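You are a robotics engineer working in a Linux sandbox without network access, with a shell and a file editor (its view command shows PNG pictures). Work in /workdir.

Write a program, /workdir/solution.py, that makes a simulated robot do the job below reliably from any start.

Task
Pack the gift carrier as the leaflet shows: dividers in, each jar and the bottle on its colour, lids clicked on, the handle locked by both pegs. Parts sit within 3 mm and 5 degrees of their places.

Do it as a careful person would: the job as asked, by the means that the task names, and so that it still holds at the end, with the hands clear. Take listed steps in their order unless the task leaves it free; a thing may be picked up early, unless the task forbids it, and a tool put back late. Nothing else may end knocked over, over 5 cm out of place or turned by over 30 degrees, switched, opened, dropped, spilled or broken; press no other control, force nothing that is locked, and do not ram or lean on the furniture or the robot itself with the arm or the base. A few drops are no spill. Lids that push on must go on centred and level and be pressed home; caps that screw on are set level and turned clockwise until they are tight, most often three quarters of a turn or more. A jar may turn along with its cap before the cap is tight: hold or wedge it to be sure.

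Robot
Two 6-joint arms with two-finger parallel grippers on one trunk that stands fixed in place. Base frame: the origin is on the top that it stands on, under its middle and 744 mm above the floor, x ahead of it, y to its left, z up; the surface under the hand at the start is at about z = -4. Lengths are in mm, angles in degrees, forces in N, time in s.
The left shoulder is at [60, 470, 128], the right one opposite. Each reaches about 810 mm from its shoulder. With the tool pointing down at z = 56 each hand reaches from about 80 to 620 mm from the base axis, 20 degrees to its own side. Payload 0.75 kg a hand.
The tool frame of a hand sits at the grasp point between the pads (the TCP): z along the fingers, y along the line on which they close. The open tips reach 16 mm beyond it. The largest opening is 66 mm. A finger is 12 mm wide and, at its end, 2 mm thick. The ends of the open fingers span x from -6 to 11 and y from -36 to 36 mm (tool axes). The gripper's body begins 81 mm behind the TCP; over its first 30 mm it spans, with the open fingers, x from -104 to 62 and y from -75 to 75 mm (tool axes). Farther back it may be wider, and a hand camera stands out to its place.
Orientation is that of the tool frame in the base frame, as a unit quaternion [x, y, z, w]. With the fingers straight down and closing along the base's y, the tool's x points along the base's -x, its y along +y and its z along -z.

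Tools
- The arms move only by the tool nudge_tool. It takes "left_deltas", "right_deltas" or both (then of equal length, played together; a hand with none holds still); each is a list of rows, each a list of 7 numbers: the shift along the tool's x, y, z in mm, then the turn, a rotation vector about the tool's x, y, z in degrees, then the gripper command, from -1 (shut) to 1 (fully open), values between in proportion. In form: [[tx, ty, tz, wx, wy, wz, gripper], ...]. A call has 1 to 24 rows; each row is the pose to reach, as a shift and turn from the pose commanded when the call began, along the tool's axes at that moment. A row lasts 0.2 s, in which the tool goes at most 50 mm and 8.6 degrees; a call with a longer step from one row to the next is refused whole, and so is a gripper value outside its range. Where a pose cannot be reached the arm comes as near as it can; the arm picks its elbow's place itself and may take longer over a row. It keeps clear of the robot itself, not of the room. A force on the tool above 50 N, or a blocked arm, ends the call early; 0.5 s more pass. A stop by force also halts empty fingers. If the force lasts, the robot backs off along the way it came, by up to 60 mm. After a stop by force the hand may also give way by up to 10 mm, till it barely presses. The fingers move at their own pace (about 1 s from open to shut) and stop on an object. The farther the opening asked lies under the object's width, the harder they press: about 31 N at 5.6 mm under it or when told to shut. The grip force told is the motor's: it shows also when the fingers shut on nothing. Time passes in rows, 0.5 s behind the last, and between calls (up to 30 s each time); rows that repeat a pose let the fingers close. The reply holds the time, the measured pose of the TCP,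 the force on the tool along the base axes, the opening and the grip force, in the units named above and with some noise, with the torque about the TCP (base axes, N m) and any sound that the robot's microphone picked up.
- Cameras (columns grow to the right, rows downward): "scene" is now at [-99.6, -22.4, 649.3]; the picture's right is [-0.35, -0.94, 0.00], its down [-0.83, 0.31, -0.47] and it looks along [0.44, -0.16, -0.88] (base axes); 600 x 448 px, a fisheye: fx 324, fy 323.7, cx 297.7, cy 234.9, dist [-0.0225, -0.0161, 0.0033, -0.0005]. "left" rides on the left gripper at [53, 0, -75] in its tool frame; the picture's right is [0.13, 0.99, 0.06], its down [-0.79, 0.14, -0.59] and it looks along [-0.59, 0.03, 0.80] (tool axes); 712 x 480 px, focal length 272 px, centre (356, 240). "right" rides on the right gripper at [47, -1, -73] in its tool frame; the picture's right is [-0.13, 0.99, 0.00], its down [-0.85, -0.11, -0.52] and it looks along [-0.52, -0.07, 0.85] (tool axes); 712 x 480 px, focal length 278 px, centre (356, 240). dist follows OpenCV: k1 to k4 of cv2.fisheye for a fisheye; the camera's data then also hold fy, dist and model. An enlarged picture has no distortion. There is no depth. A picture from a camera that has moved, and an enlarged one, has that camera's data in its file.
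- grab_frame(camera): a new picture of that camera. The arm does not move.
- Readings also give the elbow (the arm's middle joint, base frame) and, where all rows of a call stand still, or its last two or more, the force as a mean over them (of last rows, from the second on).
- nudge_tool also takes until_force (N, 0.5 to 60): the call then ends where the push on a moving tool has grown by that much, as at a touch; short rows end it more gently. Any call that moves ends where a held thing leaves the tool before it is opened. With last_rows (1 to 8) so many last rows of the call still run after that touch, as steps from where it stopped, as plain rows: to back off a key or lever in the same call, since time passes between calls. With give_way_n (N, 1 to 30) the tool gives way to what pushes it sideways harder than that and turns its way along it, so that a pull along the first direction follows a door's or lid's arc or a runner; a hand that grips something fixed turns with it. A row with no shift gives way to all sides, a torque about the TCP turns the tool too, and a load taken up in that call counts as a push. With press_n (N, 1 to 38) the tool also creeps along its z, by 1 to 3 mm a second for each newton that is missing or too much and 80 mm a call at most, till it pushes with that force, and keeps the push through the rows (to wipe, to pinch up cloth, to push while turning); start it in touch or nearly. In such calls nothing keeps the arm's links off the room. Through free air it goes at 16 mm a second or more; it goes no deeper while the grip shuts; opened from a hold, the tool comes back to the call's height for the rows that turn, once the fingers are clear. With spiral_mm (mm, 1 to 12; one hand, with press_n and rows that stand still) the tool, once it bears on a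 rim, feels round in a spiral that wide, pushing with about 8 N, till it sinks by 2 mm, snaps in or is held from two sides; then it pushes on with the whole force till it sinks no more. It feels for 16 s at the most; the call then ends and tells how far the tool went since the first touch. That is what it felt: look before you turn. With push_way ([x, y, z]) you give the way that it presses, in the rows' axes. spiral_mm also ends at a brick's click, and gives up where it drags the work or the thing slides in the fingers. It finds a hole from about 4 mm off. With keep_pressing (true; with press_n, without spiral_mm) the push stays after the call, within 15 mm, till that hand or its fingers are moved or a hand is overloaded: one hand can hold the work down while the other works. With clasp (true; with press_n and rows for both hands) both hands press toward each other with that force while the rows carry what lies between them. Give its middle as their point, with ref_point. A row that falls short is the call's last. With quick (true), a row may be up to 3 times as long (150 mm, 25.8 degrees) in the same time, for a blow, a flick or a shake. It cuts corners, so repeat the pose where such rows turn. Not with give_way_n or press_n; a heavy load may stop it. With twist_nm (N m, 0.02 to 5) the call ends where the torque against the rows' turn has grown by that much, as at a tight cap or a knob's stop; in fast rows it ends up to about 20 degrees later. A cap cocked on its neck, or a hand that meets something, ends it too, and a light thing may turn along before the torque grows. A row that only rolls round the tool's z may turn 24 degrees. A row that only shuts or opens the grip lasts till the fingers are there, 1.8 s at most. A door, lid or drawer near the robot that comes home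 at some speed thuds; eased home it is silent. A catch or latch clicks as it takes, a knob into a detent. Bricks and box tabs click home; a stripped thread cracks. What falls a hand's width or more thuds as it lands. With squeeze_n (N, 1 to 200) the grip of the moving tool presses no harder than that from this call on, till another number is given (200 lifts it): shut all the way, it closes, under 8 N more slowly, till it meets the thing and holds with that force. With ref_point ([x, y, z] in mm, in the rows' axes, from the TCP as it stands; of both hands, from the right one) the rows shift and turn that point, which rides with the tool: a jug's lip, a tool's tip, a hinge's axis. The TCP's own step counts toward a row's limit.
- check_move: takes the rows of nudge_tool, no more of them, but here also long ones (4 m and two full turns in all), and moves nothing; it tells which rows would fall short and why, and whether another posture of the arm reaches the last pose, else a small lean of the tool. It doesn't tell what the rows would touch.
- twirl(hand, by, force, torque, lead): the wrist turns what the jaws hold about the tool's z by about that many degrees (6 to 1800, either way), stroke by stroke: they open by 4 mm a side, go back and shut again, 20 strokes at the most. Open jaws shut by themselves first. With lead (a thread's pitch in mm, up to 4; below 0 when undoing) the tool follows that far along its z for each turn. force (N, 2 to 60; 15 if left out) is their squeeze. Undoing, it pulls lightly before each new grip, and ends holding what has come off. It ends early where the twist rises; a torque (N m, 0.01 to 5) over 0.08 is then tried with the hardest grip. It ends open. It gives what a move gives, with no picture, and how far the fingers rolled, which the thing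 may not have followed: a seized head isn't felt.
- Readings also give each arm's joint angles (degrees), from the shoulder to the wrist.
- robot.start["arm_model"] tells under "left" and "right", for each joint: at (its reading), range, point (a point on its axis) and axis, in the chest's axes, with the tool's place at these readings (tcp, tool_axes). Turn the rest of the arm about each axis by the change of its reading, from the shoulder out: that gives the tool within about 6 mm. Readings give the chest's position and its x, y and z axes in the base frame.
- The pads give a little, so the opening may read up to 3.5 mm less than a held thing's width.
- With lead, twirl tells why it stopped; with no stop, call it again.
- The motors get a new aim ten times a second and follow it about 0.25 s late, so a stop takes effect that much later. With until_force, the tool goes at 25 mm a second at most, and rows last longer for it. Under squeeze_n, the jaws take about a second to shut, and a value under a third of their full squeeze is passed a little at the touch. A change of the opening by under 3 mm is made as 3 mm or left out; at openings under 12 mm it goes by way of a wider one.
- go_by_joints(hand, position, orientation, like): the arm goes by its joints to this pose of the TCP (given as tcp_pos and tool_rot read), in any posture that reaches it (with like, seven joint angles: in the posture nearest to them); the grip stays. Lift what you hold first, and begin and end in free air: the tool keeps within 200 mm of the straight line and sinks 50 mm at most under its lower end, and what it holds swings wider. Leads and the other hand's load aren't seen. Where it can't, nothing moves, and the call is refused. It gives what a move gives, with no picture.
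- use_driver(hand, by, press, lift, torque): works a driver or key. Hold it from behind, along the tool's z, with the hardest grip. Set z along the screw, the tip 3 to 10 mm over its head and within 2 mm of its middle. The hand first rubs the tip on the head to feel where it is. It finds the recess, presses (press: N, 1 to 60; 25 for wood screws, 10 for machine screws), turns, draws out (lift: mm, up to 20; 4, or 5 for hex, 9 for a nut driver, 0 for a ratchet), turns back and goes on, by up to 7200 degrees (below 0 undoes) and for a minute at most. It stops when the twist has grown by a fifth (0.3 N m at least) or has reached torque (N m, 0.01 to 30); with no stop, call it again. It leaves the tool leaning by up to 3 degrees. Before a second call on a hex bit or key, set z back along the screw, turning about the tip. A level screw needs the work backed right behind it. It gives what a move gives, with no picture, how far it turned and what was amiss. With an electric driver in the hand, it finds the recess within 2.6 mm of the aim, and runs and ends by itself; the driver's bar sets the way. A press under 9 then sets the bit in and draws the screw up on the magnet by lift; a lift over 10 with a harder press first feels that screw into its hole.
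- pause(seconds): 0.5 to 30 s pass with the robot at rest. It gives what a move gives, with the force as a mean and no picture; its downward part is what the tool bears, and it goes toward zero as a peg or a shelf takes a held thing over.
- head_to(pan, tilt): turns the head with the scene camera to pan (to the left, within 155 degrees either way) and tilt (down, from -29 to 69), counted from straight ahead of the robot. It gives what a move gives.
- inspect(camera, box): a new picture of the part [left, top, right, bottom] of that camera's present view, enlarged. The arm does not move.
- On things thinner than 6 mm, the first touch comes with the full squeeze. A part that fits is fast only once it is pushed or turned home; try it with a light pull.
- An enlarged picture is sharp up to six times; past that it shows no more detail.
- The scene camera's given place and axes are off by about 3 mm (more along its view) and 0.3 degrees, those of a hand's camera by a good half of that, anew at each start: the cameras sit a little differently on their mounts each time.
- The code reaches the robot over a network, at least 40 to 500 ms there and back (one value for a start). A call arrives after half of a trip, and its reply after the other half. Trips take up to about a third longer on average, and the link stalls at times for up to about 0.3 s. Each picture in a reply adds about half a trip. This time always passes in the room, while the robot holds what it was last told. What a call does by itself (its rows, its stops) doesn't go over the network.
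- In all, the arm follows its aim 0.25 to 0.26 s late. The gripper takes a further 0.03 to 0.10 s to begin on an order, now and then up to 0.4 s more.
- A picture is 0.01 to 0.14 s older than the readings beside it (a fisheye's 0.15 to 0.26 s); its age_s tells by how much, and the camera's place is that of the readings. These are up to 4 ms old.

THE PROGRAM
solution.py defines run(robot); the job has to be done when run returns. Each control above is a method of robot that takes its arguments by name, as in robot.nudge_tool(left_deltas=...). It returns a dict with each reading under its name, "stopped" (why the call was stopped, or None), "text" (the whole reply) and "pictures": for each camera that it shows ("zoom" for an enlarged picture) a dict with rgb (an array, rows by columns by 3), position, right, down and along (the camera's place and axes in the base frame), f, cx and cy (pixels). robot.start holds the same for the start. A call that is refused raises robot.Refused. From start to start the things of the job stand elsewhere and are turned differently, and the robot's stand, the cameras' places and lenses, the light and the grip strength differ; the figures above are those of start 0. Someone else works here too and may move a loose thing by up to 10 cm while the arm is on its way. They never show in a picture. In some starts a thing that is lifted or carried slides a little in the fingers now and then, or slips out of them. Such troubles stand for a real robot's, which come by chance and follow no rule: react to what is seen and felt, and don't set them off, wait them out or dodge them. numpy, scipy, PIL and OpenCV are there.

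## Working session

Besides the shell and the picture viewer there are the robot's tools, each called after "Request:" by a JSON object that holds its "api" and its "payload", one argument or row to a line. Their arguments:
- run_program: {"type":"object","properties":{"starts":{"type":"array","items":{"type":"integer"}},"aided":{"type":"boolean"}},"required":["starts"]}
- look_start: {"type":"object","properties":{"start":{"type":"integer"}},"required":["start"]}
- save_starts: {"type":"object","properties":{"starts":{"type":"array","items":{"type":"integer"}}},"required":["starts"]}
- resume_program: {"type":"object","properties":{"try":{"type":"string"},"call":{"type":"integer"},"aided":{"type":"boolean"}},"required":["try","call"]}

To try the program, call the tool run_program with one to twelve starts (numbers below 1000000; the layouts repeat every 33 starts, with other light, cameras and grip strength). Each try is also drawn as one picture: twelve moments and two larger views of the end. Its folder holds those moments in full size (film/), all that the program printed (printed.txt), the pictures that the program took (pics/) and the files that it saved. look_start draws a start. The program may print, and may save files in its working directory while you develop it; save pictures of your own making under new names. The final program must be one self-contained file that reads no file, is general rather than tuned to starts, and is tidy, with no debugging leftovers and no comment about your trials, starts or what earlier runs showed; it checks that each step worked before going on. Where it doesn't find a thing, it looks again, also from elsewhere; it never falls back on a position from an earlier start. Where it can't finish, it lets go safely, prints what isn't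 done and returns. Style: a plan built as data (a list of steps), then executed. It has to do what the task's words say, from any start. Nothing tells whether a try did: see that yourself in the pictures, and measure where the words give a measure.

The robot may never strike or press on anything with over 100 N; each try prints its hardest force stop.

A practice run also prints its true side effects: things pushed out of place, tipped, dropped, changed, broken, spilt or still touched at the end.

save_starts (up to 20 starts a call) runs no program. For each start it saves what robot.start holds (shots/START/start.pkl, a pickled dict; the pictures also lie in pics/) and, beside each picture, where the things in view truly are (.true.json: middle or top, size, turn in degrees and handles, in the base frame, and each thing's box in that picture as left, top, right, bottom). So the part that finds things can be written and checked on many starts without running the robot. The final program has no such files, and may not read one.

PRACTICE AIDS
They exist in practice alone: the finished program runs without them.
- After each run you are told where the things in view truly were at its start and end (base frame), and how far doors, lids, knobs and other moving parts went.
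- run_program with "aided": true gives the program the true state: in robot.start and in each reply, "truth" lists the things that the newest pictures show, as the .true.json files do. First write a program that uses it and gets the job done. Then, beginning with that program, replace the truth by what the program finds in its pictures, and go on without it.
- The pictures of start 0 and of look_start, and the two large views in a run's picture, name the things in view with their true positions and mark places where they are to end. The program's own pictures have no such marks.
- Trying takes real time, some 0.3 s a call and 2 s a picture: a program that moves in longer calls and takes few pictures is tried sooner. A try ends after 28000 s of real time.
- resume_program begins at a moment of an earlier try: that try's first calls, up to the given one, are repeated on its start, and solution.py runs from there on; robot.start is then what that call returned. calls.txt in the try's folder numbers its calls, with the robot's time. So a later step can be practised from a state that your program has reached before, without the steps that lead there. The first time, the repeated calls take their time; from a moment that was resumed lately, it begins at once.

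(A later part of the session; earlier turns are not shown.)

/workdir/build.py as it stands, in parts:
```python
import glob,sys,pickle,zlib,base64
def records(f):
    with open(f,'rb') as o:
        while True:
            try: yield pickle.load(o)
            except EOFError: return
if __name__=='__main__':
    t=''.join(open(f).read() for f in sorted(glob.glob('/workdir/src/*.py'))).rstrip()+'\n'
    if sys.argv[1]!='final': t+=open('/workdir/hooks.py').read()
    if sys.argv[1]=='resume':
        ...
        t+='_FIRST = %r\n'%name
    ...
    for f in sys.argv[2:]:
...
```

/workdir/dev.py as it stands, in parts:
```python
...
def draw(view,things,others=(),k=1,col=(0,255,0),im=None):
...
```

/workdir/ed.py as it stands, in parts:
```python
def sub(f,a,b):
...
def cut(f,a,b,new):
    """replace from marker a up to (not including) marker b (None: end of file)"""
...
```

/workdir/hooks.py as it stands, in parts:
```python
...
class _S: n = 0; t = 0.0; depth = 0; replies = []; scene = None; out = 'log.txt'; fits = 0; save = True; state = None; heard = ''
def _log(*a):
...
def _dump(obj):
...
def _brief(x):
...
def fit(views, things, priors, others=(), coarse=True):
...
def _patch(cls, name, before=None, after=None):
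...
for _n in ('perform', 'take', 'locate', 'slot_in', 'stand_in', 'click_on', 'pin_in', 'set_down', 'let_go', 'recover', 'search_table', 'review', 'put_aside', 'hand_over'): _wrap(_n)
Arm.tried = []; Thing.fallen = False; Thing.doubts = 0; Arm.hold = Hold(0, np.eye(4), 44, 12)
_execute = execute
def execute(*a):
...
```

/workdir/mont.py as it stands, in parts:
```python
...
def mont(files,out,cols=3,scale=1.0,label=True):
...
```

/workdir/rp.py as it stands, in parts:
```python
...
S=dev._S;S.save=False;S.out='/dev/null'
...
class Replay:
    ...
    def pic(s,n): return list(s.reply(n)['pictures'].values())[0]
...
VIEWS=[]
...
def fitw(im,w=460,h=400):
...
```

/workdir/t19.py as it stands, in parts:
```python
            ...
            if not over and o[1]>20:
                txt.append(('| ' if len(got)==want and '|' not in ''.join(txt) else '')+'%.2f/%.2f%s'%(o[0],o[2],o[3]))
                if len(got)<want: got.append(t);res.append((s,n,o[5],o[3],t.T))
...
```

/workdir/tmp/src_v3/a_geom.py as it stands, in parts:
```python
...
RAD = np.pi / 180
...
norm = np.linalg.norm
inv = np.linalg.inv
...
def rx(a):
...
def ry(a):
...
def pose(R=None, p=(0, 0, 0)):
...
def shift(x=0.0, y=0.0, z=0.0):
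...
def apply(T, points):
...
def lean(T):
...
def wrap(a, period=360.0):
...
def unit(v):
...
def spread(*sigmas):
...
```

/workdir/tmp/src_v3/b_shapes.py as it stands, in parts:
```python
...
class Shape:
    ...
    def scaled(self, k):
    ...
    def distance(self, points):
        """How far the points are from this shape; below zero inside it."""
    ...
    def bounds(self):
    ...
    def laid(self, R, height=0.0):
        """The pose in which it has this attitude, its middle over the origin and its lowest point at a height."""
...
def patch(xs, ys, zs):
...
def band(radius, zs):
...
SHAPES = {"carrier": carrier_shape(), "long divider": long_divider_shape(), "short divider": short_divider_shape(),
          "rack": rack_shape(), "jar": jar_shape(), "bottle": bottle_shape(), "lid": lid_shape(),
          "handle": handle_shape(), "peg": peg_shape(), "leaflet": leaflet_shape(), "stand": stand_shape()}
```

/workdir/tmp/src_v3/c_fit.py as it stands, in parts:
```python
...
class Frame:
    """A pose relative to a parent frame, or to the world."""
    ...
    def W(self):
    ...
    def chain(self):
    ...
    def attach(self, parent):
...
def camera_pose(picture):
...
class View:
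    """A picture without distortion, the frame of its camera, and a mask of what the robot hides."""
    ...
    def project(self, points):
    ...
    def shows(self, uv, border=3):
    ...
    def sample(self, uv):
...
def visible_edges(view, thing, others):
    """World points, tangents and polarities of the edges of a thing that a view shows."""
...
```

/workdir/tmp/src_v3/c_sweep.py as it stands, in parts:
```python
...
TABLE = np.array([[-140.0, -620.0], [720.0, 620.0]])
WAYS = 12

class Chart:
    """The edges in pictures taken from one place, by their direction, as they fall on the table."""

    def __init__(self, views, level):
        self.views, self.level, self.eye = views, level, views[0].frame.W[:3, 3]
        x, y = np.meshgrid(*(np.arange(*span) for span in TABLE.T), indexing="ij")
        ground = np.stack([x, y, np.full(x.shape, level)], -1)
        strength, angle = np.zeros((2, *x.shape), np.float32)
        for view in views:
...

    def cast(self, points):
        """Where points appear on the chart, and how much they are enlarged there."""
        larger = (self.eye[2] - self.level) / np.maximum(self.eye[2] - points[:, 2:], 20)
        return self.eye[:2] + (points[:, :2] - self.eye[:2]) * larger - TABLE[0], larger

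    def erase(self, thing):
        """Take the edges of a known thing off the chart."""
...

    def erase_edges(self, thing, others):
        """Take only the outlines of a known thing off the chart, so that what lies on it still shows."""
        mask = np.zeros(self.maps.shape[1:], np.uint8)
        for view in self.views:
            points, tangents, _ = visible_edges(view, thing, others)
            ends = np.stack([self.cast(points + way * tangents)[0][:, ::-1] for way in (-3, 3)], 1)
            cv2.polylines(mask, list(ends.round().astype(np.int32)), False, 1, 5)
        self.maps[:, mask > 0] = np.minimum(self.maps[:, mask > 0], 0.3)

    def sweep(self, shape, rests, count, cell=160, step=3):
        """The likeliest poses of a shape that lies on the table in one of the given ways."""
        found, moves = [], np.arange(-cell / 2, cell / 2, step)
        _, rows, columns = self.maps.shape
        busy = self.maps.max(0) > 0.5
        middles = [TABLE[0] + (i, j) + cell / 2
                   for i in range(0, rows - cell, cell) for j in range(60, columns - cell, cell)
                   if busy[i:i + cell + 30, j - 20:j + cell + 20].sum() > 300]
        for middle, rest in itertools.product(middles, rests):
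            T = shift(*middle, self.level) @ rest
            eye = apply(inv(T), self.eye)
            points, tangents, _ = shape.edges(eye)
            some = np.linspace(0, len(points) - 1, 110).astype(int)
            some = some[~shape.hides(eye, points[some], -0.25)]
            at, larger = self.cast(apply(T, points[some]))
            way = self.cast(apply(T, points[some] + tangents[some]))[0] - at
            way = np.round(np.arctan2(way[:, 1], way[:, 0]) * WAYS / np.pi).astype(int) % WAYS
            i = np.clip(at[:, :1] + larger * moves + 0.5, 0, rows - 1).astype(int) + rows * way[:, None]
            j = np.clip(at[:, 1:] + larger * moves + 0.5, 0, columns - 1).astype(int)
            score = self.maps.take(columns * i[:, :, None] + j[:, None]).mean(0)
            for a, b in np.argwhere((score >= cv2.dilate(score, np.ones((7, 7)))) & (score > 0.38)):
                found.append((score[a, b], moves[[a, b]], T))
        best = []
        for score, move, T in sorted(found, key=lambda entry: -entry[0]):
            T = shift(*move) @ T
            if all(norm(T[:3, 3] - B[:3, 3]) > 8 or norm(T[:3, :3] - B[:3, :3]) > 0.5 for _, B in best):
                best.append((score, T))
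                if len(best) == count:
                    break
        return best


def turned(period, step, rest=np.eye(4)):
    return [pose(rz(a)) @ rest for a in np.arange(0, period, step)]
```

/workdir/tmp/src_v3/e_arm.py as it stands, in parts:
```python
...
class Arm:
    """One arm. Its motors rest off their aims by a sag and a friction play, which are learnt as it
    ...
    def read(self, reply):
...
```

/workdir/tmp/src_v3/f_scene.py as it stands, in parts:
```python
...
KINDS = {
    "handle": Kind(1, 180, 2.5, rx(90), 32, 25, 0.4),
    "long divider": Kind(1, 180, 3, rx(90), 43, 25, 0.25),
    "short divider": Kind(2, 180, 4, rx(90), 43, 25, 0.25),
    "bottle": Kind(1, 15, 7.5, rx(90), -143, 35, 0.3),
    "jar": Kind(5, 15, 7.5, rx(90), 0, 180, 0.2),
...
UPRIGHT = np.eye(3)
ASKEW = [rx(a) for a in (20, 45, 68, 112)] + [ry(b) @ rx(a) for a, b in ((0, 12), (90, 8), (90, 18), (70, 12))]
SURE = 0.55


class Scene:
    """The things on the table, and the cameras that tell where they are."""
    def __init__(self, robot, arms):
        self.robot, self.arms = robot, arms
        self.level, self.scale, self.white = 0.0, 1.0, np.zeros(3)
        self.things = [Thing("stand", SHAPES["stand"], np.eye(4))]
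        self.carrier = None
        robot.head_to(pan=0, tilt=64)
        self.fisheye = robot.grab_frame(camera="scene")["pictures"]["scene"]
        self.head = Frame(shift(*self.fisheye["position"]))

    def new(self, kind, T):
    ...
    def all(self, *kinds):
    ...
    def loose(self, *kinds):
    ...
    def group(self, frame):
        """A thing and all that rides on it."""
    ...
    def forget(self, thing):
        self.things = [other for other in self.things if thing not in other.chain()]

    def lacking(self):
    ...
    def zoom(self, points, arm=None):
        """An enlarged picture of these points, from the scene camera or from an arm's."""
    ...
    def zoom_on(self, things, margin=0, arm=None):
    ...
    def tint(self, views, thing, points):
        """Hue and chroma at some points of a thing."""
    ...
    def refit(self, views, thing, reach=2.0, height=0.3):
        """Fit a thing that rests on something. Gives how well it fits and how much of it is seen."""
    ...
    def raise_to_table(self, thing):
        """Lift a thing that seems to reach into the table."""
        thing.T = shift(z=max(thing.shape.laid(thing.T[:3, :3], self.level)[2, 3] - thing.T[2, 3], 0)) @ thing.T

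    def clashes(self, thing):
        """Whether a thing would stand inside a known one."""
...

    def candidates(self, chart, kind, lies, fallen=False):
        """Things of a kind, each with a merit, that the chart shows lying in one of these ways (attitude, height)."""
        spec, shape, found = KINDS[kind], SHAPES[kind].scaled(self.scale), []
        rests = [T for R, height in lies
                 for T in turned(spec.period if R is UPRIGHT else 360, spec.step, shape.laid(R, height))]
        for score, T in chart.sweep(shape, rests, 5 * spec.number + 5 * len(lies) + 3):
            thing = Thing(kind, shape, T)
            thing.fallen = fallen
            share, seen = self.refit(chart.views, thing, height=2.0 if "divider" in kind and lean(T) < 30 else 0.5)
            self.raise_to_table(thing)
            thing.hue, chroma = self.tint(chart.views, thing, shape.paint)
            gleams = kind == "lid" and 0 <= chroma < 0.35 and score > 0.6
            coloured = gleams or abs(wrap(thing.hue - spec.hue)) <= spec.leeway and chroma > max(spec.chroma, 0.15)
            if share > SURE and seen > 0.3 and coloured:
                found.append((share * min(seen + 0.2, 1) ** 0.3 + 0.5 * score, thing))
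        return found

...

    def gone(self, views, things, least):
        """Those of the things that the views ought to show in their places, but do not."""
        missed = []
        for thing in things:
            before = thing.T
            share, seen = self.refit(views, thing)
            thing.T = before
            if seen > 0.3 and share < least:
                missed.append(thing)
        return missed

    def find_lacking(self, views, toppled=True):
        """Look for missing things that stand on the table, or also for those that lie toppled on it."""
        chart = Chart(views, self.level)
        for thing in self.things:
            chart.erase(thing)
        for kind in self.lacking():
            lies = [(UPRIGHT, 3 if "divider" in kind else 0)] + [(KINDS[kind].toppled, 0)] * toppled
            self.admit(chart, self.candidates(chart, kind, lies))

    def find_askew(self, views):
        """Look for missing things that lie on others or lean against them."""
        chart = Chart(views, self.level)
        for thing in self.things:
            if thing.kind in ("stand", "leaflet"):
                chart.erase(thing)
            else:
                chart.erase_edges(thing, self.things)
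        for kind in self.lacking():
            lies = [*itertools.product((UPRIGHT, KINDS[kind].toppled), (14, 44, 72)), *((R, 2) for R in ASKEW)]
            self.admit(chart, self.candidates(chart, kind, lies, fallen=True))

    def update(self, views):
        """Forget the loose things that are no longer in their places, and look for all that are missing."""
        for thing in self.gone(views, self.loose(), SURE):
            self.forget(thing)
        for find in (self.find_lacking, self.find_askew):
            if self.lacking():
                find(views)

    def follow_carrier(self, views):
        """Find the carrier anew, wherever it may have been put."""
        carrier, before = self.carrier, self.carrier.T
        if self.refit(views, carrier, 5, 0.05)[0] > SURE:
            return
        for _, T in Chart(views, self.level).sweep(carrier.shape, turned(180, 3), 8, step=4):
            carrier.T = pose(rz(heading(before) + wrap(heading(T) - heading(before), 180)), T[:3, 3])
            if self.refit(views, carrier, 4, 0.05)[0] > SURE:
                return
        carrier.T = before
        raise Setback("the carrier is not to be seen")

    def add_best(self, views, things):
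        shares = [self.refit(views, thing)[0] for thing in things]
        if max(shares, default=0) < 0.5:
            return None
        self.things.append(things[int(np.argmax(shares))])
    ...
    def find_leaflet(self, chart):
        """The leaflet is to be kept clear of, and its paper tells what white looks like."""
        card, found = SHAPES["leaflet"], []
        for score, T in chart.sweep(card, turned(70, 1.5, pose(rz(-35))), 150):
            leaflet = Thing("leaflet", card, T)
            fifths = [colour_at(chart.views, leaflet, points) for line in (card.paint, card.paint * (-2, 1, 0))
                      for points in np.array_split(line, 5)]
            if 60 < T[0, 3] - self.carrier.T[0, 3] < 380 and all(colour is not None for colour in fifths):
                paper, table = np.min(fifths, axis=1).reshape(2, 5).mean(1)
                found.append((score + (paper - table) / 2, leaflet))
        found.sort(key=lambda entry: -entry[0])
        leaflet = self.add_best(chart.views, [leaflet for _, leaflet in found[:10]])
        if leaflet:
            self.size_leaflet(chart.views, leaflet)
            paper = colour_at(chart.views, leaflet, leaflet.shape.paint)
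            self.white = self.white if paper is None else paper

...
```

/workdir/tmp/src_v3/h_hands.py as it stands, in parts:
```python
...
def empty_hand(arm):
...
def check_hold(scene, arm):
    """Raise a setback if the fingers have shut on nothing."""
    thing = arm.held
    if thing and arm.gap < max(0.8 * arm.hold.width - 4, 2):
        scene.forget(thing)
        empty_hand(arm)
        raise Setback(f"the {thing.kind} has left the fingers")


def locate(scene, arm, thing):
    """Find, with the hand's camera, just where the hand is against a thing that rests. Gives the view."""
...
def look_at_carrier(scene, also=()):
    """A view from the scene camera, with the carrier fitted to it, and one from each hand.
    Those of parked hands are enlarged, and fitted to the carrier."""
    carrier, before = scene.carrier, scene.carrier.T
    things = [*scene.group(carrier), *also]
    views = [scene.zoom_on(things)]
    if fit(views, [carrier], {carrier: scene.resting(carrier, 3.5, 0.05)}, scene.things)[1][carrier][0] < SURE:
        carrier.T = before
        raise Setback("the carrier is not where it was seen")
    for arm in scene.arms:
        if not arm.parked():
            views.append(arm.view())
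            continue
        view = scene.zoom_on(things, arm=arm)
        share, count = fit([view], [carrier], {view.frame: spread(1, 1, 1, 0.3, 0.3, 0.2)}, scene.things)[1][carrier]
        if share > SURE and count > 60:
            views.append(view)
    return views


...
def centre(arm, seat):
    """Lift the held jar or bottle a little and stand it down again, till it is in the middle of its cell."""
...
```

View /workdir/tmp/m.png

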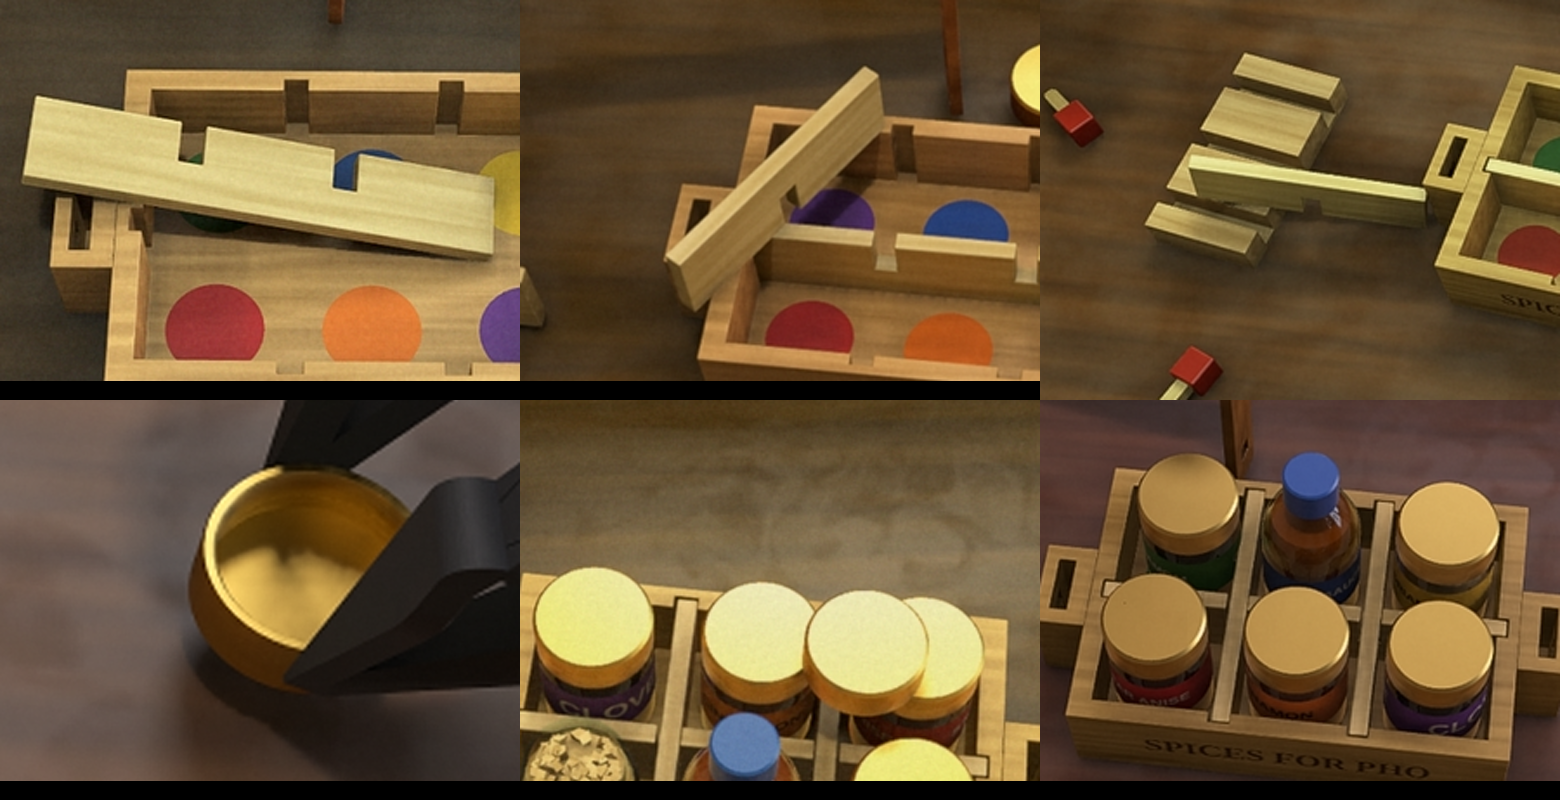

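```bash
cd /workdir && cat ed.py && cat > e61.py <<'E'
from ed import *
cut('c_sweep','class Chart:','    def cast(self, points):','''def edges_in(rgb):
    """Strength and doubled angle of the edge at each pixel."""
    colour = cv2.GaussianBlur(np.log(rgb + 20), (0, 0), 0.7)
    colour = 2 * colour - colour.mean(2, keepdims=True)
    gx, gy = (cv2.Sobel(colour, -1, *order) / 4 for order in ((0, 1), (1, 0)))
    power = (gx ** 2 + gy ** 2).mean(2)
    return np.array([power / (power + 0.13 ** 2), np.arctan2(2 * (gx * gy).sum(2), (gx ** 2 - gy ** 2).sum(2))])


def by_direction(edges, reach):
    """For each direction: where an edge that runs that way, rather than across it, is within reach pixels."""
    strength, angle = edges
    near = cv2.getStructuringElement(cv2.MORPH_ELLIPSE, (2 * reach + 1,) * 2)
    maps = np.array([cv2.dilate(strength * np.maximum(-np.cos(angle - 2 * np.pi * k / WAYS), 0) ** 3, near)
                     for k in range(WAYS)])
    maps[:, [0, -1]] = maps[:, :, [0, -1]] = 0
    return maps - 0.6 * np.roll(maps, WAYS // 2, axis=0)


def direction(steps):
    return np.round(np.arctan2(steps[..., 1], steps[..., 0]) * WAYS / np.pi).astype(int) % WAYS


def distinct(ranked, count):
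    """The first of these scores and poses, leaving out poses that are much like an earlier one."""
    best = []
    for score, T in ranked:
        if all(norm(T[:3, 3] - B[:3, 3]) > 8 or norm(T[:3, :3] - B[:3, :3]) > 0.5 for _, B in best):
            best.append((score, T))
            if len(best) == count:
                break
    return best


class Chart:
    """The edges in pictures taken from one place, by their direction, as they fall on the table."""

    def __init__(self, views, level):
        self.views, self.level, self.eye = views, level, views[0].frame.W[:3, 3]
        x, y = np.meshgrid(*(np.arange(*span) for span in TABLE.T), indexing="ij")
        ground = np.stack([x, y, np.full(x.shape, level)], -1)
        edges = np.zeros((2, *x.shape), np.float32)
        for view in views:
            uv = view.project(ground)
            seen = cv2.erode(view.shows(uv).astype(np.uint8), np.ones((5, 5))) > 0
            edges[:, seen] = edges_in(view.sample(uv))[:, seen]
        self.maps = by_direction(edges, 2)

''')
cut('c_sweep','    def erase_edges','    def sweep','')
sub('c_sweep','''            way = self.cast(apply(T, points[some] + tangents[some]))[0] - at
            way = np.round(np.arctan2(way[:, 1], way[:, 0]) * WAYS / np.pi).astype(int) % WAYS
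''','''            way = direction(self.cast(apply(T, points[some] + tangents[some]))[0] - at)
''')
cut('c_sweep','''        best = []
        for score, move, T in sorted''','def turned','''        found.sort(key=lambda entry: -entry[0])
        return distinct(((score, shift(*move) @ T) for score, move, T in found), count)


''')
open('src/c_sweep.py','a').write('''# ---------------------------------------------------------------- hunting for a shape in any attitude

def unexplained(view, things):
    """The edges in a view, at half its size, with those of known things weakened."""
    known = view.mask.copy()
    for thing in things:
        points, tangents, _ = visible_edges(view, thing, things)
        ends = np.stack([view.project(points + way * tangents) for way in (-4, 4)], 1)
        cv2.polylines(known, list(ends.round().astype(np.int32)), False, 1, 7)
    edges = edges_in(view.soft[::2, ::2].transpose(1, 0, 2))
    edges[0] *= 1 - 0.7 * known[::2, ::2].T
    return edges


def support(view, maps, outline, poses):
    """For each pose: how well the edges in a view match an outline (points, tangents and outward directions)."""
    points, tangents, outward = outline.astype(np.float32)
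    C = (inv(view.frame.W) @ poses).astype(np.float32)
    c, along = (np.tensordot(C[:, :3, :3], vectors, (2, 1)).transpose(0, 2, 1) for vectors in (points, tangents))
    c = c + C[:, None, :3, 3]
    flat = c[..., :2] / np.maximum(c[..., 2:], 1)
    u, v = (np.clip((view.f * flat[..., i] + view.centre[i] + 1) / 2, 0, maps.shape[i + 1] - 1).astype(int)
            for i in (0, 1))
    to_eye = -unit((C[:, :3, 3:] * C[:, :3, :3]).sum(1))
    facing = to_eye @ outward.T > -0.7 * np.sqrt(abs(1 - (to_eye @ tangents.T) ** 2))
    return (maps[direction(along[..., :2] - flat * along[..., 2:]), u, v] * facing).sum(1) / (facing.sum(1) + 1)


def twists(x):
    T = np.tile(np.eye(4), (len(x), 1, 1))
    T[:, :3, :3], T[:, :3, 3] = Rotation.from_rotvec(x[:, 3:] * RAD).as_matrix(), x[:, :3]
    return T


def hunt(views, things, shape, poses, rng):
    """Breed, from many guesses, the poses in which a shape best explains what the known things do not."""
    edges = [unexplained(view, things) for view in views]
    some = np.linspace(0, len(shape.points) - 1, 60).astype(int)
    points, around = shape.points[some], patch(*[(-1.5, 0, 1.5)] * 3)
    outward = unit(np.transpose([shape.distance(points + step) for step in around]) @ around)
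    outline, middle = np.array([points, shape.tangents[some], outward]), shift(*points.mean(0))
    stride = np.append(np.ones(3), 1 / RAD / np.sqrt(points.var(0).sum() - points.var(0)))
    poses = poses[:, None]
    for reach, keep in ((5, 1500), (4, 800), (4, 400), (3, 200), (2, 120), (2, 80), (1, 60), (1, 60)):
        scores = 0
        for view, each in zip(views, edges):
            maps = ndimage.gaussian_filter(by_direction(each, reach), (0, reach / 2, reach / 2))
            scores += np.concatenate([support(view, maps, outline, part)
                                      for part in np.array_split(poses.reshape(-1, 4, 4), len(poses) // 1000 + 30)])
        scores = scores.reshape(len(poses), -1) / len(views)
        best = np.argsort(-scores.max(1))[:keep]
        scores, parents = scores.max(1)[best], poses[best, scores.argmax(1)[best]]
        changes = rng.normal(size=(40, 6)) * stride * np.linspace(0, reach, 40)[:, None]
        poses = parents[:, None] @ (middle @ twists(changes) @ inv(middle))
    return distinct(zip(scores, parents), 12)


''')
f='f_scene'
sub(f,'''ASKEW = [rx(a) for a in (20, 45, 68, 112)] + [ry(b) @ rx(a) for a, b in ((0, 12), (90, 8), (90, 18), (70, 12))]
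''','')
sub(f,'''        self.carrier = None
''','''        self.carrier, self.lost, self.rng = None, {}, np.random.default_rng(0)
''')
sub(f,'''        self.things = [other for other in self.things if thing not in other.chain()]
''','''        """Take a thing, with all that rides on it, as lost near its last known pose."""
        thing.attach(None)
        self.lost[thing] = self.group(thing)
        self.things = [other for other in self.things if other not in self.lost[thing]]
''')
cut(f,'    def candidates(','    def gone(','''    def candidates(self, views, kind, hits, fallen=False):
        """Things of a kind, each with a merit, that the views bear out at these hits (score, pose)."""
        spec, found = KINDS[kind], []
        for score, T in hits:
            thing = self.new(kind, T)
            thing.fallen = fallen
            share, seen = self.refit(views, thing, height=2.0 if "divider" in kind and lean(T) < 30 else 0.5)
            self.raise_to_table(thing)
            thing.hue, chroma = self.tint(views, thing, thing.shape.paint)
            gleams = kind == "lid" and 0 <= chroma < 0.35 and (fallen or score > 0.6)
            coloured = gleams or abs(wrap(thing.hue - spec.hue)) <= spec.leeway and chroma > max(spec.chroma, 0.15)
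            if share > SURE and seen > 0.3 and coloured:
                found.append((share * min(seen + 0.2, 1) ** 0.3 + 0.5 * score, thing))
        return found

    def admit(self, candidates):
        """Add the best of these things, as far as any of their kind are missing; a lost one takes the find's pose."""
        added = []
        for merit, find in sorted(candidates, key=lambda entry: -entry[0]):
            if merit > 0.85 and find.kind in self.lacking() and not self.clashes(find):
                thing = min((other for other in self.lost if other.kind == find.kind), default=find,
                            key=lambda other: abs(wrap(other.hue - find.hue)) + norm(other.T - find.T) / 20)
                thing.T = find.T
                thing.fallen |= lean(find.T) > 30
                self.things += self.lost.pop(thing, [thing])
                added.append(thing)
        return added

''')
cut(f,'''        for kind in self.lacking():
            lies = [(UPRIGHT, 3''','    def follow_carrier','''        for kind in self.lacking():
            spec, shape = KINDS[kind], SHAPES[kind].scaled(self.scale)
            rests = turned(spec.period, spec.step, shape.laid(UPRIGHT, 3 if "divider" in kind else 0))
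            rests += turned(360, spec.step, shape.laid(spec.toppled)) * toppled
            hits = chart.sweep(shape, rests, 5 * spec.number + 5 * toppled + 8)
            for thing in self.admit(self.candidates(views, kind, hits)):
                chart.erase(thing)

    def landings(self, thing, number=120000):
        """Random poses in which a lost thing touches down on the table or on the known things."""
        relief = np.full(np.ptp(TABLE, axis=0).astype(int), self.level, np.float32)
        blocks = [apply(other.W, block) for other in self.things for block in other.shape.blocks()]
        for block in sorted(blocks, key=lambda block: block[:, 2].max()):
            hull = cv2.convexHull((block[:, :2] - TABLE[0])[:, ::-1].astype(np.int32))
            cv2.fillConvexPoly(relief, hull, block[:, 2].max())
        rests = np.array([T for R in (UPRIGHT, KINDS[thing.kind].toppled) for T in turned(360, 2, thing.shape.laid(R))])
        odds = self.rng.normal(size=(number, 6)) * self.rng.random((number, 1)) * (80, 80, 0, 0, 0, 0)
        odds[:, 3:5] = self.rng.normal(size=(number, 2)) * self.rng.random((number, 1)) * 30
        middle = apply(thing.T, thing.shape.bounds().mean(0))
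        poses = shift(*middle) @ twists(odds) @ self.rng.choice(rests, number)
        lift = np.full(number, -np.inf)
        for point in thing.shape.points[::3]:
            at = poses[:, :3, :3] @ point + poses[:, :3, 3]
            cell = np.clip(at[:, :2] - TABLE[0], 0, np.subtract(relief.shape, 1)).astype(int)
            lift = np.maximum(lift, relief[cell[:, 0], cell[:, 1]] - at[:, 2])
        poses[:, 2, 3] += lift
        return poses

    def find_fallen(self, thing):
        """Look for a lost thing from three sides, with the hands parked; it may lie on others or lean on them."""
        x, y, _ = apply(thing.T, thing.shape.bounds().mean(0))
        half = 90 + norm(np.ptp(thing.shape.bounds(), axis=0)) / 2
        region = patch((x - half, x + half), (y - half, y + half), (self.level, self.level + 70))
        views = [self.zoom(region)]
        for arm in self.arms:
            view = arm.view()
            if view.shows(view.project(region.mean(0))):
                fit([self.zoom_on([self.carrier], arm=arm)], [self.carrier], {arm.tool: PARKED_DOUBT}, self.things)
                views.append(self.zoom(region, arm))
        hits = hunt(views, self.things, thing.shape, self.landings(thing), self.rng)
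        self.admit(self.candidates(views, thing.kind, hits, fallen=True))

    def update(self, views):
        """Find the loose things anew that have fallen or are no longer in their places."""
        for thing in self.loose():
            if thing.fallen or self.gone(views, [thing], SURE):
                self.forget(thing)
        for thing in list(self.lost):
            if thing.fallen and thing in self.lost:
                self.find_fallen(thing)
        if self.lacking():
            self.find_lacking(views)
        for thing in self.lost:
            thing.fallen = True

''')
sub(f,'SURE = 0.55\n','SURE = 0.55\nPARKED_DOUBT = spread(1, 1, 1, 0.3, 0.3, 0.2)\n')
sub(f,'''        thing.T = shift(z=max(thing.shape.laid(thing.T[:3, :3], self.level)[2, 3] - thing.T[2, 3], 0)) @ thing.T
''','''        W = thing.W
        thing.T = thing.T @ shift(*W[2, :3] * max(thing.shape.laid(W[:3, :3], self.level)[2, 3] - W[2, 3], 0))
''')
sub('h_hands','{view.frame: spread(1, 1, 1, 0.3, 0.3, 0.2)}','{view.frame: PARKED_DOUBT}')
sub('h_hands','''        scene.forget(thing)
        empty_hand(arm)
''','''        thing.fallen = True
        scene.forget(thing)
        empty_hand(arm)
''')
E
python3 e61.py && python3 - <<'E'
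t=open('/workdir/hooks.py').read()
t=t.replace("Arm.tried = [];","Scene.lost = {}; Scene.rng = np.random.default_rng(0); Arm.tried = [];")
t=t.replace("_execute = execute","""def _snap_fallen(s, thing):
    _log('>find_fallen', _brief(thing))
    if _S.save:
        with open('snaps.pkl', 'ab') as o: _pk.dump((_S.n, 'find_fallen', _dump(((s, thing), {}, _S.state))), o)
_patch(Scene, 'find_fallen', _snap_fallen, lambda s, t: _log('  FOUND' if t not in s.lost else '  NOT FOUND', t.kind, apply(t.W, t.shape.bounds().mean(0)).round(), 'lean %.0f' % lean(t.W)))
_execute = execute""")
open('/workdir/hooks.py','w').write(t)
E
cat > stop.py <<'E'

def execute(*a): pass
E
python3 lint.py; for s in 35 41 44 52 47 42 33 34; do echo $s $(grep -A12 "RELEASE\|left the tool" runs/024_start$s/log.txt | grep ">recover" | awk '{print $1}'); done
```

```text
def sub(f,a,b):
    f='/workdir/src/'+f if not f.startswith('/') else f
    t=open(f).read();assert t.count(a)==1,(f,a[:60],t.count(a));open(f,'w').write(t.replace(a,b))
def cut(f,a,b,new):
    """replace from marker a up to (not including) marker b (None: end of file)"""
    f='/workdir/src/'+f if not f.startswith('/') else f
    t=open(f).read();assert t.count(a)==1,(f,a,t.count(a));i=t.index(a);j=len(t) if b is None else t.index(b,i+1)
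    open(f,'w').write(t[:i]+new+t[j:])
35 58
41 89
44 137
52 470
47 329 615
42 366
33 102
34 139Traceback (most recent call last):
  File "/workdir/e61.py", line 2, in <module>
    cut('c_sweep','class Chart:','    def cast(self, points):','''def edges_in(rgb):
    ~~~^^^^^^^^^^^^^^^^^^^^^^^^^^^^^^^^^^^^^^^^^^^^^^^^^^^^^^^^^^^^^^^^^^^^^^^^^^^^^
        """Strength and doubled angle of the edge at each pixel."""
        ^^^^^^^^^^^^^^^^^^^^^^^^^^^^^^^^^^^^^^^^^^^^^^^^^^^^^^^^^^^
    ...<45 lines>...
    
    
    ''')
    ^^^^
  File "/workdir/ed.py", line 7, in cut
    t=open(f).read();assert t.count(a)==1,(f,a,t.count(a));i=t.index(a);j=len(t) if b is None else t.index(b,i+1)
      ~~~~^^^
FileNotFoundError: [Errno 2] No such file or directory: '/workdir/src/c_sweep'
```

```bash
cd /workdir && sed -i "s#f='/workdir/src/'+f if not#f='/workdir/src/'+f.replace('.py','')+'.py' if not#" ed.py && python3 e61.py && python3 - <<'E'
t=open('/workdir/hooks.py').read()
assert '_snap_fallen' not in t
t=t.replace("Arm.tried = [];","Scene.lost = {}; Scene.rng = np.random.default_rng(0); Arm.tried = [];")
t=t.replace("_execute = execute","""def _snap_fallen(s, thing):
    _log('>find_fallen', _brief(thing)); s.lost = s.lost
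    if _S.save:
        with open('snaps.pkl', 'ab') as o: _pk.dump((_S.n, 'find_fallen', _dump(((s, thing), {}, _S.state))), o)
_patch(Scene, 'find_fallen', _snap_fallen, lambda s, t: _log('  FOUND' if t not in s.lost else '  NOT FOUND', t.kind, apply(t.W, t.shape.bounds().mean(0)).round(), 'lean %.0f' % lean(t.W)))
_execute = execute""")
open('/workdir/hooks.py','w').write(t)
E
python3 lint.py; python3 build.py resume 024_start35 58 stop.py
```

```text
2342 lines
```

Request:
{"api": "resume_program", "payload": {
  "try": "024_start35",
  "call": 58,
  "aided": true
}}

```text
start 35: the program ran to its end; ended at 134 s after 16 calls; force stops 0; side effects: none; picture: runs/025_start35/film.png
truly, at the start (base frame, mm): gift carrier middle [204.0, -13.0, 20.0], turned -90.0 degrees; long divider middle [230.0, 261.0, 18.0], turned 80.0 degrees; short divider middle [188.0, 268.0, 18.0], turned 80.0 degrees; short divider middle [120.0, 284.0, 14.0], turned 81.0 degrees; star anise jar middle [327.0, -330.0, 29.0], turned -99.0 degrees; cinnamon jar middle [220.0, -179.0, 29.0], turned -167.0 degrees; clove jar middle [171.0, -360.0, 29.0], turned -109.0 degrees; cardamom jar middle [300.0, -260.0, 29.0], turned -100.0 degrees; coriander jar middle [238.0, -250.0, 29.0], turned 45.0 degrees; fish sauce bottle middle [297.0, -191.0, 46.0], turned -114.0 degrees; carrying handle middle [349.0, 116.0, 63.0], turned -95.0 degrees; locking peg middle [8.0, -148.0, 5.0], turned -156.0 degrees; locking peg middle [287.0, 309.0, 5.0], turned 84.0 degrees; jar lid middle [0.0, 343.0, 4.0], turned 117.0 degrees; jar lid middle [75.0, -238.0, 4.0], turned -100.0 degrees; jar lid middle [-74.0, -262.0, 4.0], turned -176.0 degrees
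truly, at the end (base frame, mm): gift carrier middle [204.0, -13.0, 20.0], turned -90.0 degrees; long divider middle [226.0, 30.0, 35.0], turned 87.0 degrees; short divider middle [188.0, 268.0, 18.0], turned 80.0 degrees; short divider middle [120.0, 284.0, 14.0], turned 81.0 degrees; star anise jar middle [327.0, -330.0, 29.0], turned -99.0 degrees; cinnamon jar middle [220.0, -179.0, 29.0], turned -167.0 degrees; clove jar middle [171.0, -360.0, 29.0], turned -109.0 degrees; cardamom jar middle [300.0, -260.0, 29.0], turned -100.0 degrees; coriander jar middle [238.0, -250.0, 29.0], turned 45.0 degrees; fish sauce bottle middle [297.0, -191.0, 46.0], turned -114.0 degrees; carrying handle middle [349.0, 116.0, 63.0], turned -95.0 degrees; locking peg middle [8.0, -148.0, 5.0], turned -156.0 degrees; locking peg middle [287.0, 309.0, 5.0], turned 84.0 degrees; jar lid middle [0.0, 343.0, 4.0], turned 117.0 degrees; jar lid middle [75.0, -238.0, 4.0], turned -100.0 degrees; jar lid middle [-74.0, -262.0, 4.0], turned -176.0 degrees
calls 16 cpu 3
```

```bash
cd /workdir && cat runs/025_start35/log.txt | cut -c1-220; cat > t61.py <<'E'
from rp import *
import time
r=Replay(sys.argv[1])
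_c=Scene.candidates
def cand(s,views,kind,hits,fallen=False):
    out=[]
    for h in hits:
        c=_c(s,views,kind,[h],fallen);m=SHAPES[kind].scaled(s.scale).bounds().mean(0)
        print('   %.2f'%h[0],apply(h[1],m).round(),'lean %.0f'%lean(h[1]),*[('%.2f'%a,apply(t.W,m).round(),round(lean(t.W)),s.clashes(t)) for a,t in c]);out+=c
    return out
Scene.candidates=cand
ims=[]
for n,(scene,thing) in r.each('find_fallen'):
    if len(sys.argv)>2 and str(n) not in sys.argv[2:]: continue
    print(n,thing.kind,thing.T[:3,3]);VIEWS.clear();t=time.time();scene.find_fallen(thing);print('time',time.time()-t)
    vs=[VIEWS[0]]+[v for a,b,v in zip(VIEWS,VIEWS[1:],VIEWS[2:]) if r.R[a.n][0]=='grab_frame' and r.R[b.n][0]=='inspect']
    ims+=[fitw(draw(v,[thing],scene.things),520,400) for v in (vs+vs)[:3]]
mont(ims,'tmp/m.png',3,1)
E
./py t61.py 025_start35
```

```text
   0     0  >recover
   1   128   mv 21 [ 310.00  325.00  320.00] miss [ 1.82 -0.08  0.06] [ 0.04  0.20  0.39] gap 0.0
   9   130   fit [5, 7, 8] carrier 0.77/914 | carrier[-0.0 -0.0 0.0 -0.0 -0.0 -0.0]
   9   130   >find_fallen long divider@[217, 29, 61]
  16   130     FOUND long divider [ 222.00   28.00   34.00] lean 91
  16   130   scene carrier@[200,-15,-4] leaflet@[428,-107,-4] handle@[345,114,-4] shortdivider@[116,282,-4] shortdivider@[186,267,-3] bottle@[294,-193,-5] jar@[235,-252,-4]h49 jar@[217,-181,-4]h29 jar@[324,-332,-4]h2 jar
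  16   130   >search_table
9 long divider [ 216.89   28.64   61.21]
   0.64 [ 222.00   27.00   35.00] lean 93 ('1.10', array([ 222.00,   28.00,   34.00]), 91, False)
   0.64 [ 221.00   27.00   34.00] lean 96 ('1.10', array([ 222.00,   28.00,   34.00]), 91, False)
time 2.4806811809539795
```

```bash
cd /workdir && cat > t62.py <<'E'
from rp import *
runs=[d.split('/')[1] for d in sorted(glob.glob('runs/02[234]_*'))]
ims=[]
def metrics(v,t):
    pts=np.vstack([band(r,[15.5]) for r in (4,8,11,14,17)])*S.scene.scale
    uv=v.project(apply(t.W,pts));ok=v.shows(uv)
    if ok.mean()<.6: return None
    L=np.log(v.sample(uv).mean(1)+12)[ok]
    A=np.c_[pts[ok,:2],np.ones(ok.sum())];res=L-A@np.linalg.lstsq(A,L,rcond=None)[0]
    return L.std(),res.std()
for run in runs:
    r=Replay(run);out=[]
    for n,(scene,arm,thing) in r.each('locate'):
        if thing.kind!='lid': continue
        try: v=locate(scene,arm,thing)
        except Exception as e: continue
        m=metrics(v,thing);out.append('%.2f/%.2f'%m if m else '-')
        if m and m[0]>.05 and len(ims)<24: 
            uv=v.project(thing.W[:3,3]).astype(int);im=fitw(v.rgb[max(uv[1]-90,0):uv[1]+90,max(uv[0]-90,0):uv[0]+90,::-1].copy(),200,200);cv2.putText(im,out[-1],(3,15),0,.5,(0,255,0));ims.append(im)
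    print(run,*out)
mont(ims,'tmp/m.png',8,1)
E
./py t62.py
```

```text
022_start0 0.19/0.15 0.32/0.30 0.14/0.14 0.39/0.21 0.08/0.07
022_start1 0.14/0.05 0.13/0.04 0.11/0.06 0.20/0.12 0.07/0.04
022_start10 0.16/0.15 0.15/0.14 0.08/0.08 0.06/0.02 0.05/0.02
022_start12 0.18/0.18 0.18/0.15 0.25/0.13 0.06/0.02 0.08/0.05
022_start16 0.15/0.07 0.07/0.03 0.05/0.05 0.32/0.32 0.42/0.32
022_start19 0.20/0.14 0.11/0.06 0.21/0.17 0.29/0.27 0.14/0.13
022_start3 0.12/0.07 0.12/0.08 0.07/0.02 0.11/0.06 0.09/0.06
022_start38 0.30/0.28 0.13/0.03 0.24/0.20 0.44/0.26 0.09/0.04
022_start39
022_start4 0.14/0.13 0.12/0.07 0.19/0.06 0.18/0.17 0.10/0.10
022_start40 0.31/0.28 0.14/0.07 0.11/0.07 0.14/0.09 0.15/0.13
022_start9 0.20/0.19 0.17/0.16 0.23/0.12 0.09/0.08 0.25/0.16
023_start16 0.13/0.07 0.06/0.04 0.27/0.10 0.27/0.21 0.09/0.04
023_start19
023_start39 0.16/0.08 0.04/0.02 0.20/0.10 0.35/0.24 0.15/0.10
024_start33
024_start34
024_start35
024_start36 0.08/0.03 0.08/0.04 0.07/0.02 0.21/0.21 0.06/0.04 0.15/0.05
024_start37 0.14/0.13 0.13/0.04 0.18/0.07 0.08/0.08 0.18/0.16
024_start41
024_start42 0.18/0.17 0.13/0.13 0.23/0.14 0.07/0.07 0.32/0.18 0.18/0.16 0.26/0.20 0.33/0.26 0.31/0.29 0.29/0.25 0.31/0.29 0.27/0.21 0.31/0.30 0.29/0.25 0.32/0.30 0.34/0.23 0.31/0.30 0.34/0.30 0.31/0.29 0.53/0.34 0.31/0.30
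024_start44
024_start47 0.30/0.26 0.08/0.08 0.13/0.03 0.22/0.10 0.04/0.03
024_start52 0.14/0.14 0.26/0.24 0.10/0.04 0.08/0.06 0.07/0.03
```

View /workdir/tmp/m.png

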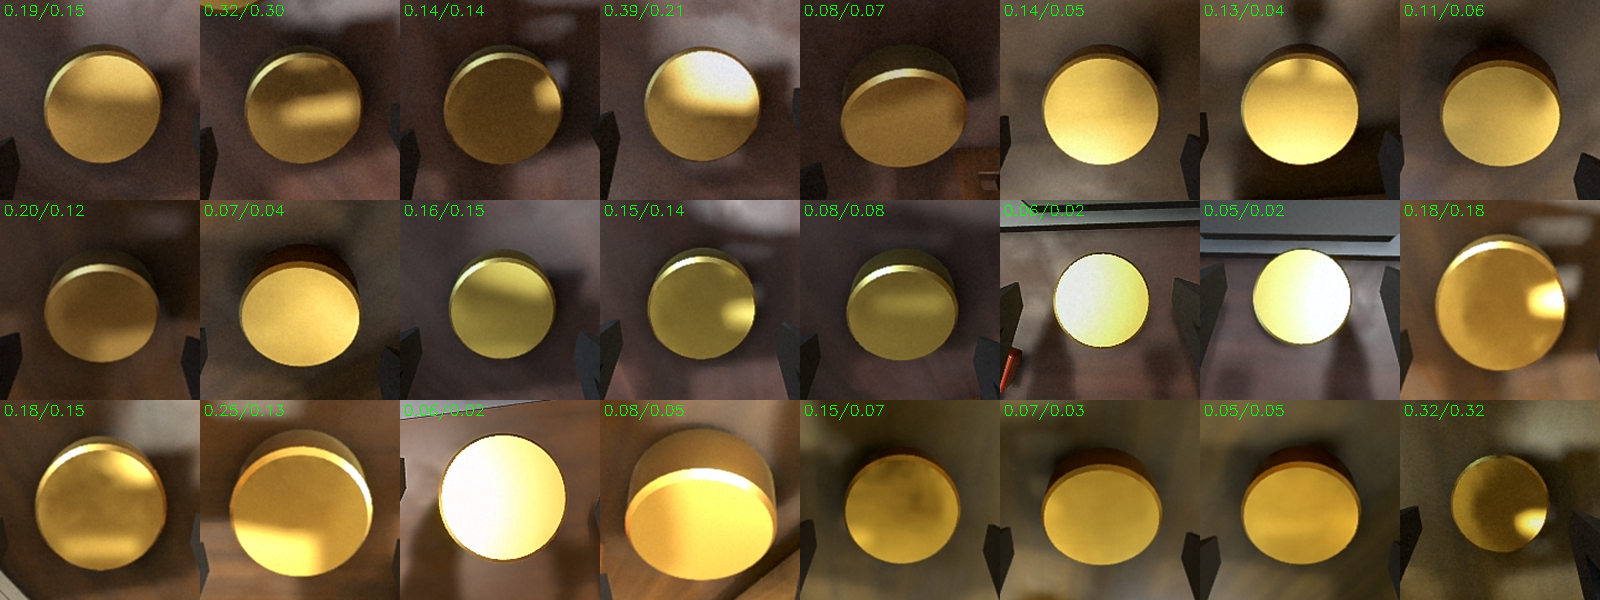

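```bash
cd /workdir && cat > t63.py <<'E'
from rp import *
runs=[d.split('/')[1] for d in sorted(glob.glob('runs/02[234]_*'))]
ims=[]
def metrics(v,t):
    rs=np.arange(15,22.1,.5)
    uv=v.project(apply(t.W,np.array([band(r,[15.5]) for r in rs])*S.scene.scale));ok=v.shows(uv).all(0)
    L=np.log(v.sample(uv).mean(2)+12)[:,ok]
    return np.median(abs(L[2:]-L[:-2]),axis=1),np.median(abs(L[10]-L[5]))
for run in runs:
    r=Replay(run);out=[]
    for n,(scene,arm,thing) in r.each('locate'):
        if thing.kind!='lid': continue
        try: v=locate(scene,arm,thing)
        except Exception as e: continue
        p,m=metrics(v,thing);out.append('%.2f'%m)
        if '42' in run and len(ims)<16:
            if len(ims)<9:print((100*p).round().astype(int))
            uv=v.project(thing.W[:3,3]).astype(int);im=fitw(v.rgb[max(uv[1]-90,0):uv[1]+90,max(uv[0]-90,0):uv[0]+90,::-1].copy(),200,200);cv2.putText(im,out[-1],(3,15),0,.5,(0,255,0));ims.append(im)
    if out:print(run,*out)
mont(ims,'tmp/m.png',8,1)
E
./py t63.py
```

```text
022_start0 0.03 0.06 0.04 0.02 0.03
022_start1 0.02 0.02 0.02 0.02 0.02
022_start10 0.03 0.04 0.02 0.01 0.01
022_start12 0.02 0.09 0.01 0.01 0.01
022_start16 0.04 0.03 0.02 0.04 0.03
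022_start19 0.03 0.02 0.03 0.07 0.03
022_start3 0.04 0.03 0.03 0.03 0.01
022_start38 0.03 0.03 0.03 0.02 0.01
022_start4 0.03 0.02 0.04 0.04 0.03
022_start40 0.05 0.02 0.02 0.02 0.06
022_start9 0.04 0.03 0.01 0.02 0.04
023_start16 0.03 0.02 0.03 0.02 0.03
023_start39 0.03 0.02 0.02 0.03 0.02
024_start36 0.01 0.01 0.02 0.04 0.02 0.02
024_start37 0.03 0.02 0.02 0.02 0.03
[  3   3   3   2   1   1   2   2   1   5  26  52  61]
[  2   2   2   1   1   2   2   2   1   3  16  37  33]
[  1   1   1   1   1   0   1   1   1   1  11  57  71]
[  1   1   1   1   1   1   2   2   1   3  18  31  30]
[  1   1   1   1   1   1   1   1   1   3  17  38  46]
[  7   5   5  13  26  18  14   6   7  13  16  22  26]
[  5   8  12  13  12  15  19  31  30  17  22  43  53]
[  5   5   4   6   4   5   7  11  14  17  24  28  22]
[  4   4   4   4   3   4   4   5   5   7  13  21  26]
024_start42 0.04 0.04 0.01 0.03 0.02 0.26 0.57 0.28 0.12 0.22 0.14 0.12 0.11 0.33 0.14 0.14 0.12 0.25 0.10 0.26 0.11
024_start47 0.03 0.04 0.02 0.03 0.02
024_start52 0.02 0.04 0.01 0.01 0.01
```

View /workdir/tmp/m.png

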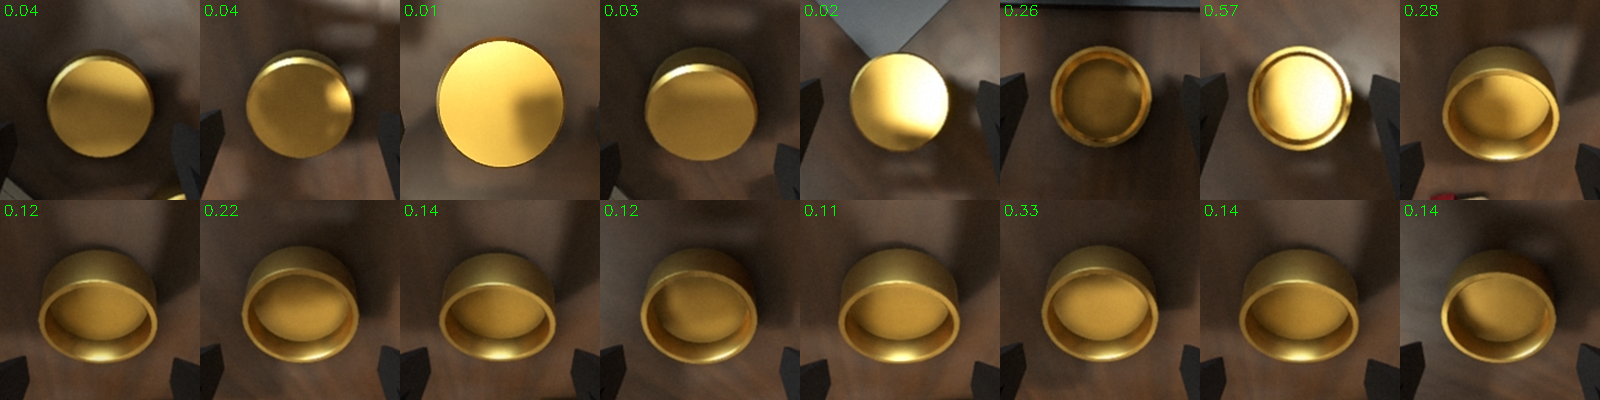

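```bash
cd /workdir && cat > t64.py <<'E'
from rp import *
runs=[d.split('/')[1] for d in sorted(glob.glob('runs/02[234]_*'))]
def metrics(v,t):
    rings=np.array([band(r,[15.5]) for r in np.arange(11,20,1.2)])*S.scene.scale
    uv=v.project(apply(t.W,rings));ok=v.shows(uv).all(0)
    if ok.mean()<.5: return None
    L=np.log(v.sample(uv).mean(2)+12)[:,ok]
    return np.median(abs(np.diff(L,2,axis=0)).max(0))
for run in runs:
    r=Replay(run);out=[]
    for n,(scene,arm,thing) in r.each('locate'):
        if thing.kind!='lid': continue
        try: v=locate(scene,arm,thing)
        except Exception as e: continue
        out.append('%.0f'%(100*metrics(v,thing)))
    out.append('| overview')
    n,a=next(r.each('perform'));scene=a[0]
    def over(ns):
        vs=[View(r.pic(m),Frame(inv(shift(*scene.fisheye['position']))@camera_pose(r.pic(m)),scene.head)) for m in ns]
        for t in scene.loose('lid'):
            ms=[m for m in (metrics(v,t) for v in vs) if m is not None]
            if ms: out.append('%.0f'%(100*max(ms)))
    over(range(n-5,n+1))
    if '42' in run:
        out.append('| flipped');n,a=list(r.each('search_table'))[0];scene=a[0];over(range(n-5,n+1))
    print(run,*out)
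E
./py t64.py
```

```text
022_start0 4 6 8 4 5 | overview 1 1 1 1 1
022_start1 2 2 3 4 2 | overview 1 1 1 1 1
022_start10 3 3 3 1 1 | overview 1 1 1 1 1
022_start12 4 5 2 1 1 | overview 1 1 1 1 1
022_start16 2 1 1 6 3 | overview 2 2 2 2 2
022_start19 3 3 6 8 5 | overview 1 1 1 1 2
022_start3 1 1 1 2 2 | overview 1 1 1 1 1
022_start38 4 1 3 4 2 | overview 2 1 1 1 1
022_start39 | overview 1 1 1 1 1
022_start4 3 1 1 4 1 | overview 1 1 1 1 1
022_start40 3 2 1 1 4 | overview 1 1 0 1 1
022_start9 4 3 2 3 2 | overview 1 1 1 1 2
023_start16 2 1 3 3 2 | overview 2 2 1 2 2
023_start19 | overview 1 1 1 1 3
023_start39 2 2 2 2 2 | overview 1 1 1 1 1
024_start33 | overview 1 1 1 1 1
024_start34 | overview 1 1 1 1 1
024_start35 | overview 2 1 2 1 2
024_start36 1 1 1 1 3 3 | overview 1 2 1 1 1
024_start37 4 3 2 3 5 | overview 1 1 2 1 1
024_start41 | overview 1 1 1 1 1
024_start42 3 4 1 3 2 35 43 13 6 16 7 9 10 17 9 9 7 13 8 17 8 | overview 1 1 1 1 2 | flipped 1 1 2 8
024_start44 | overview 1 1 1 1 1
024_start47 4 3 2 3 3 | overview 1 1 1 1 1
024_start52 3 2 1 1 1 | overview 1 1 1 1 3
```

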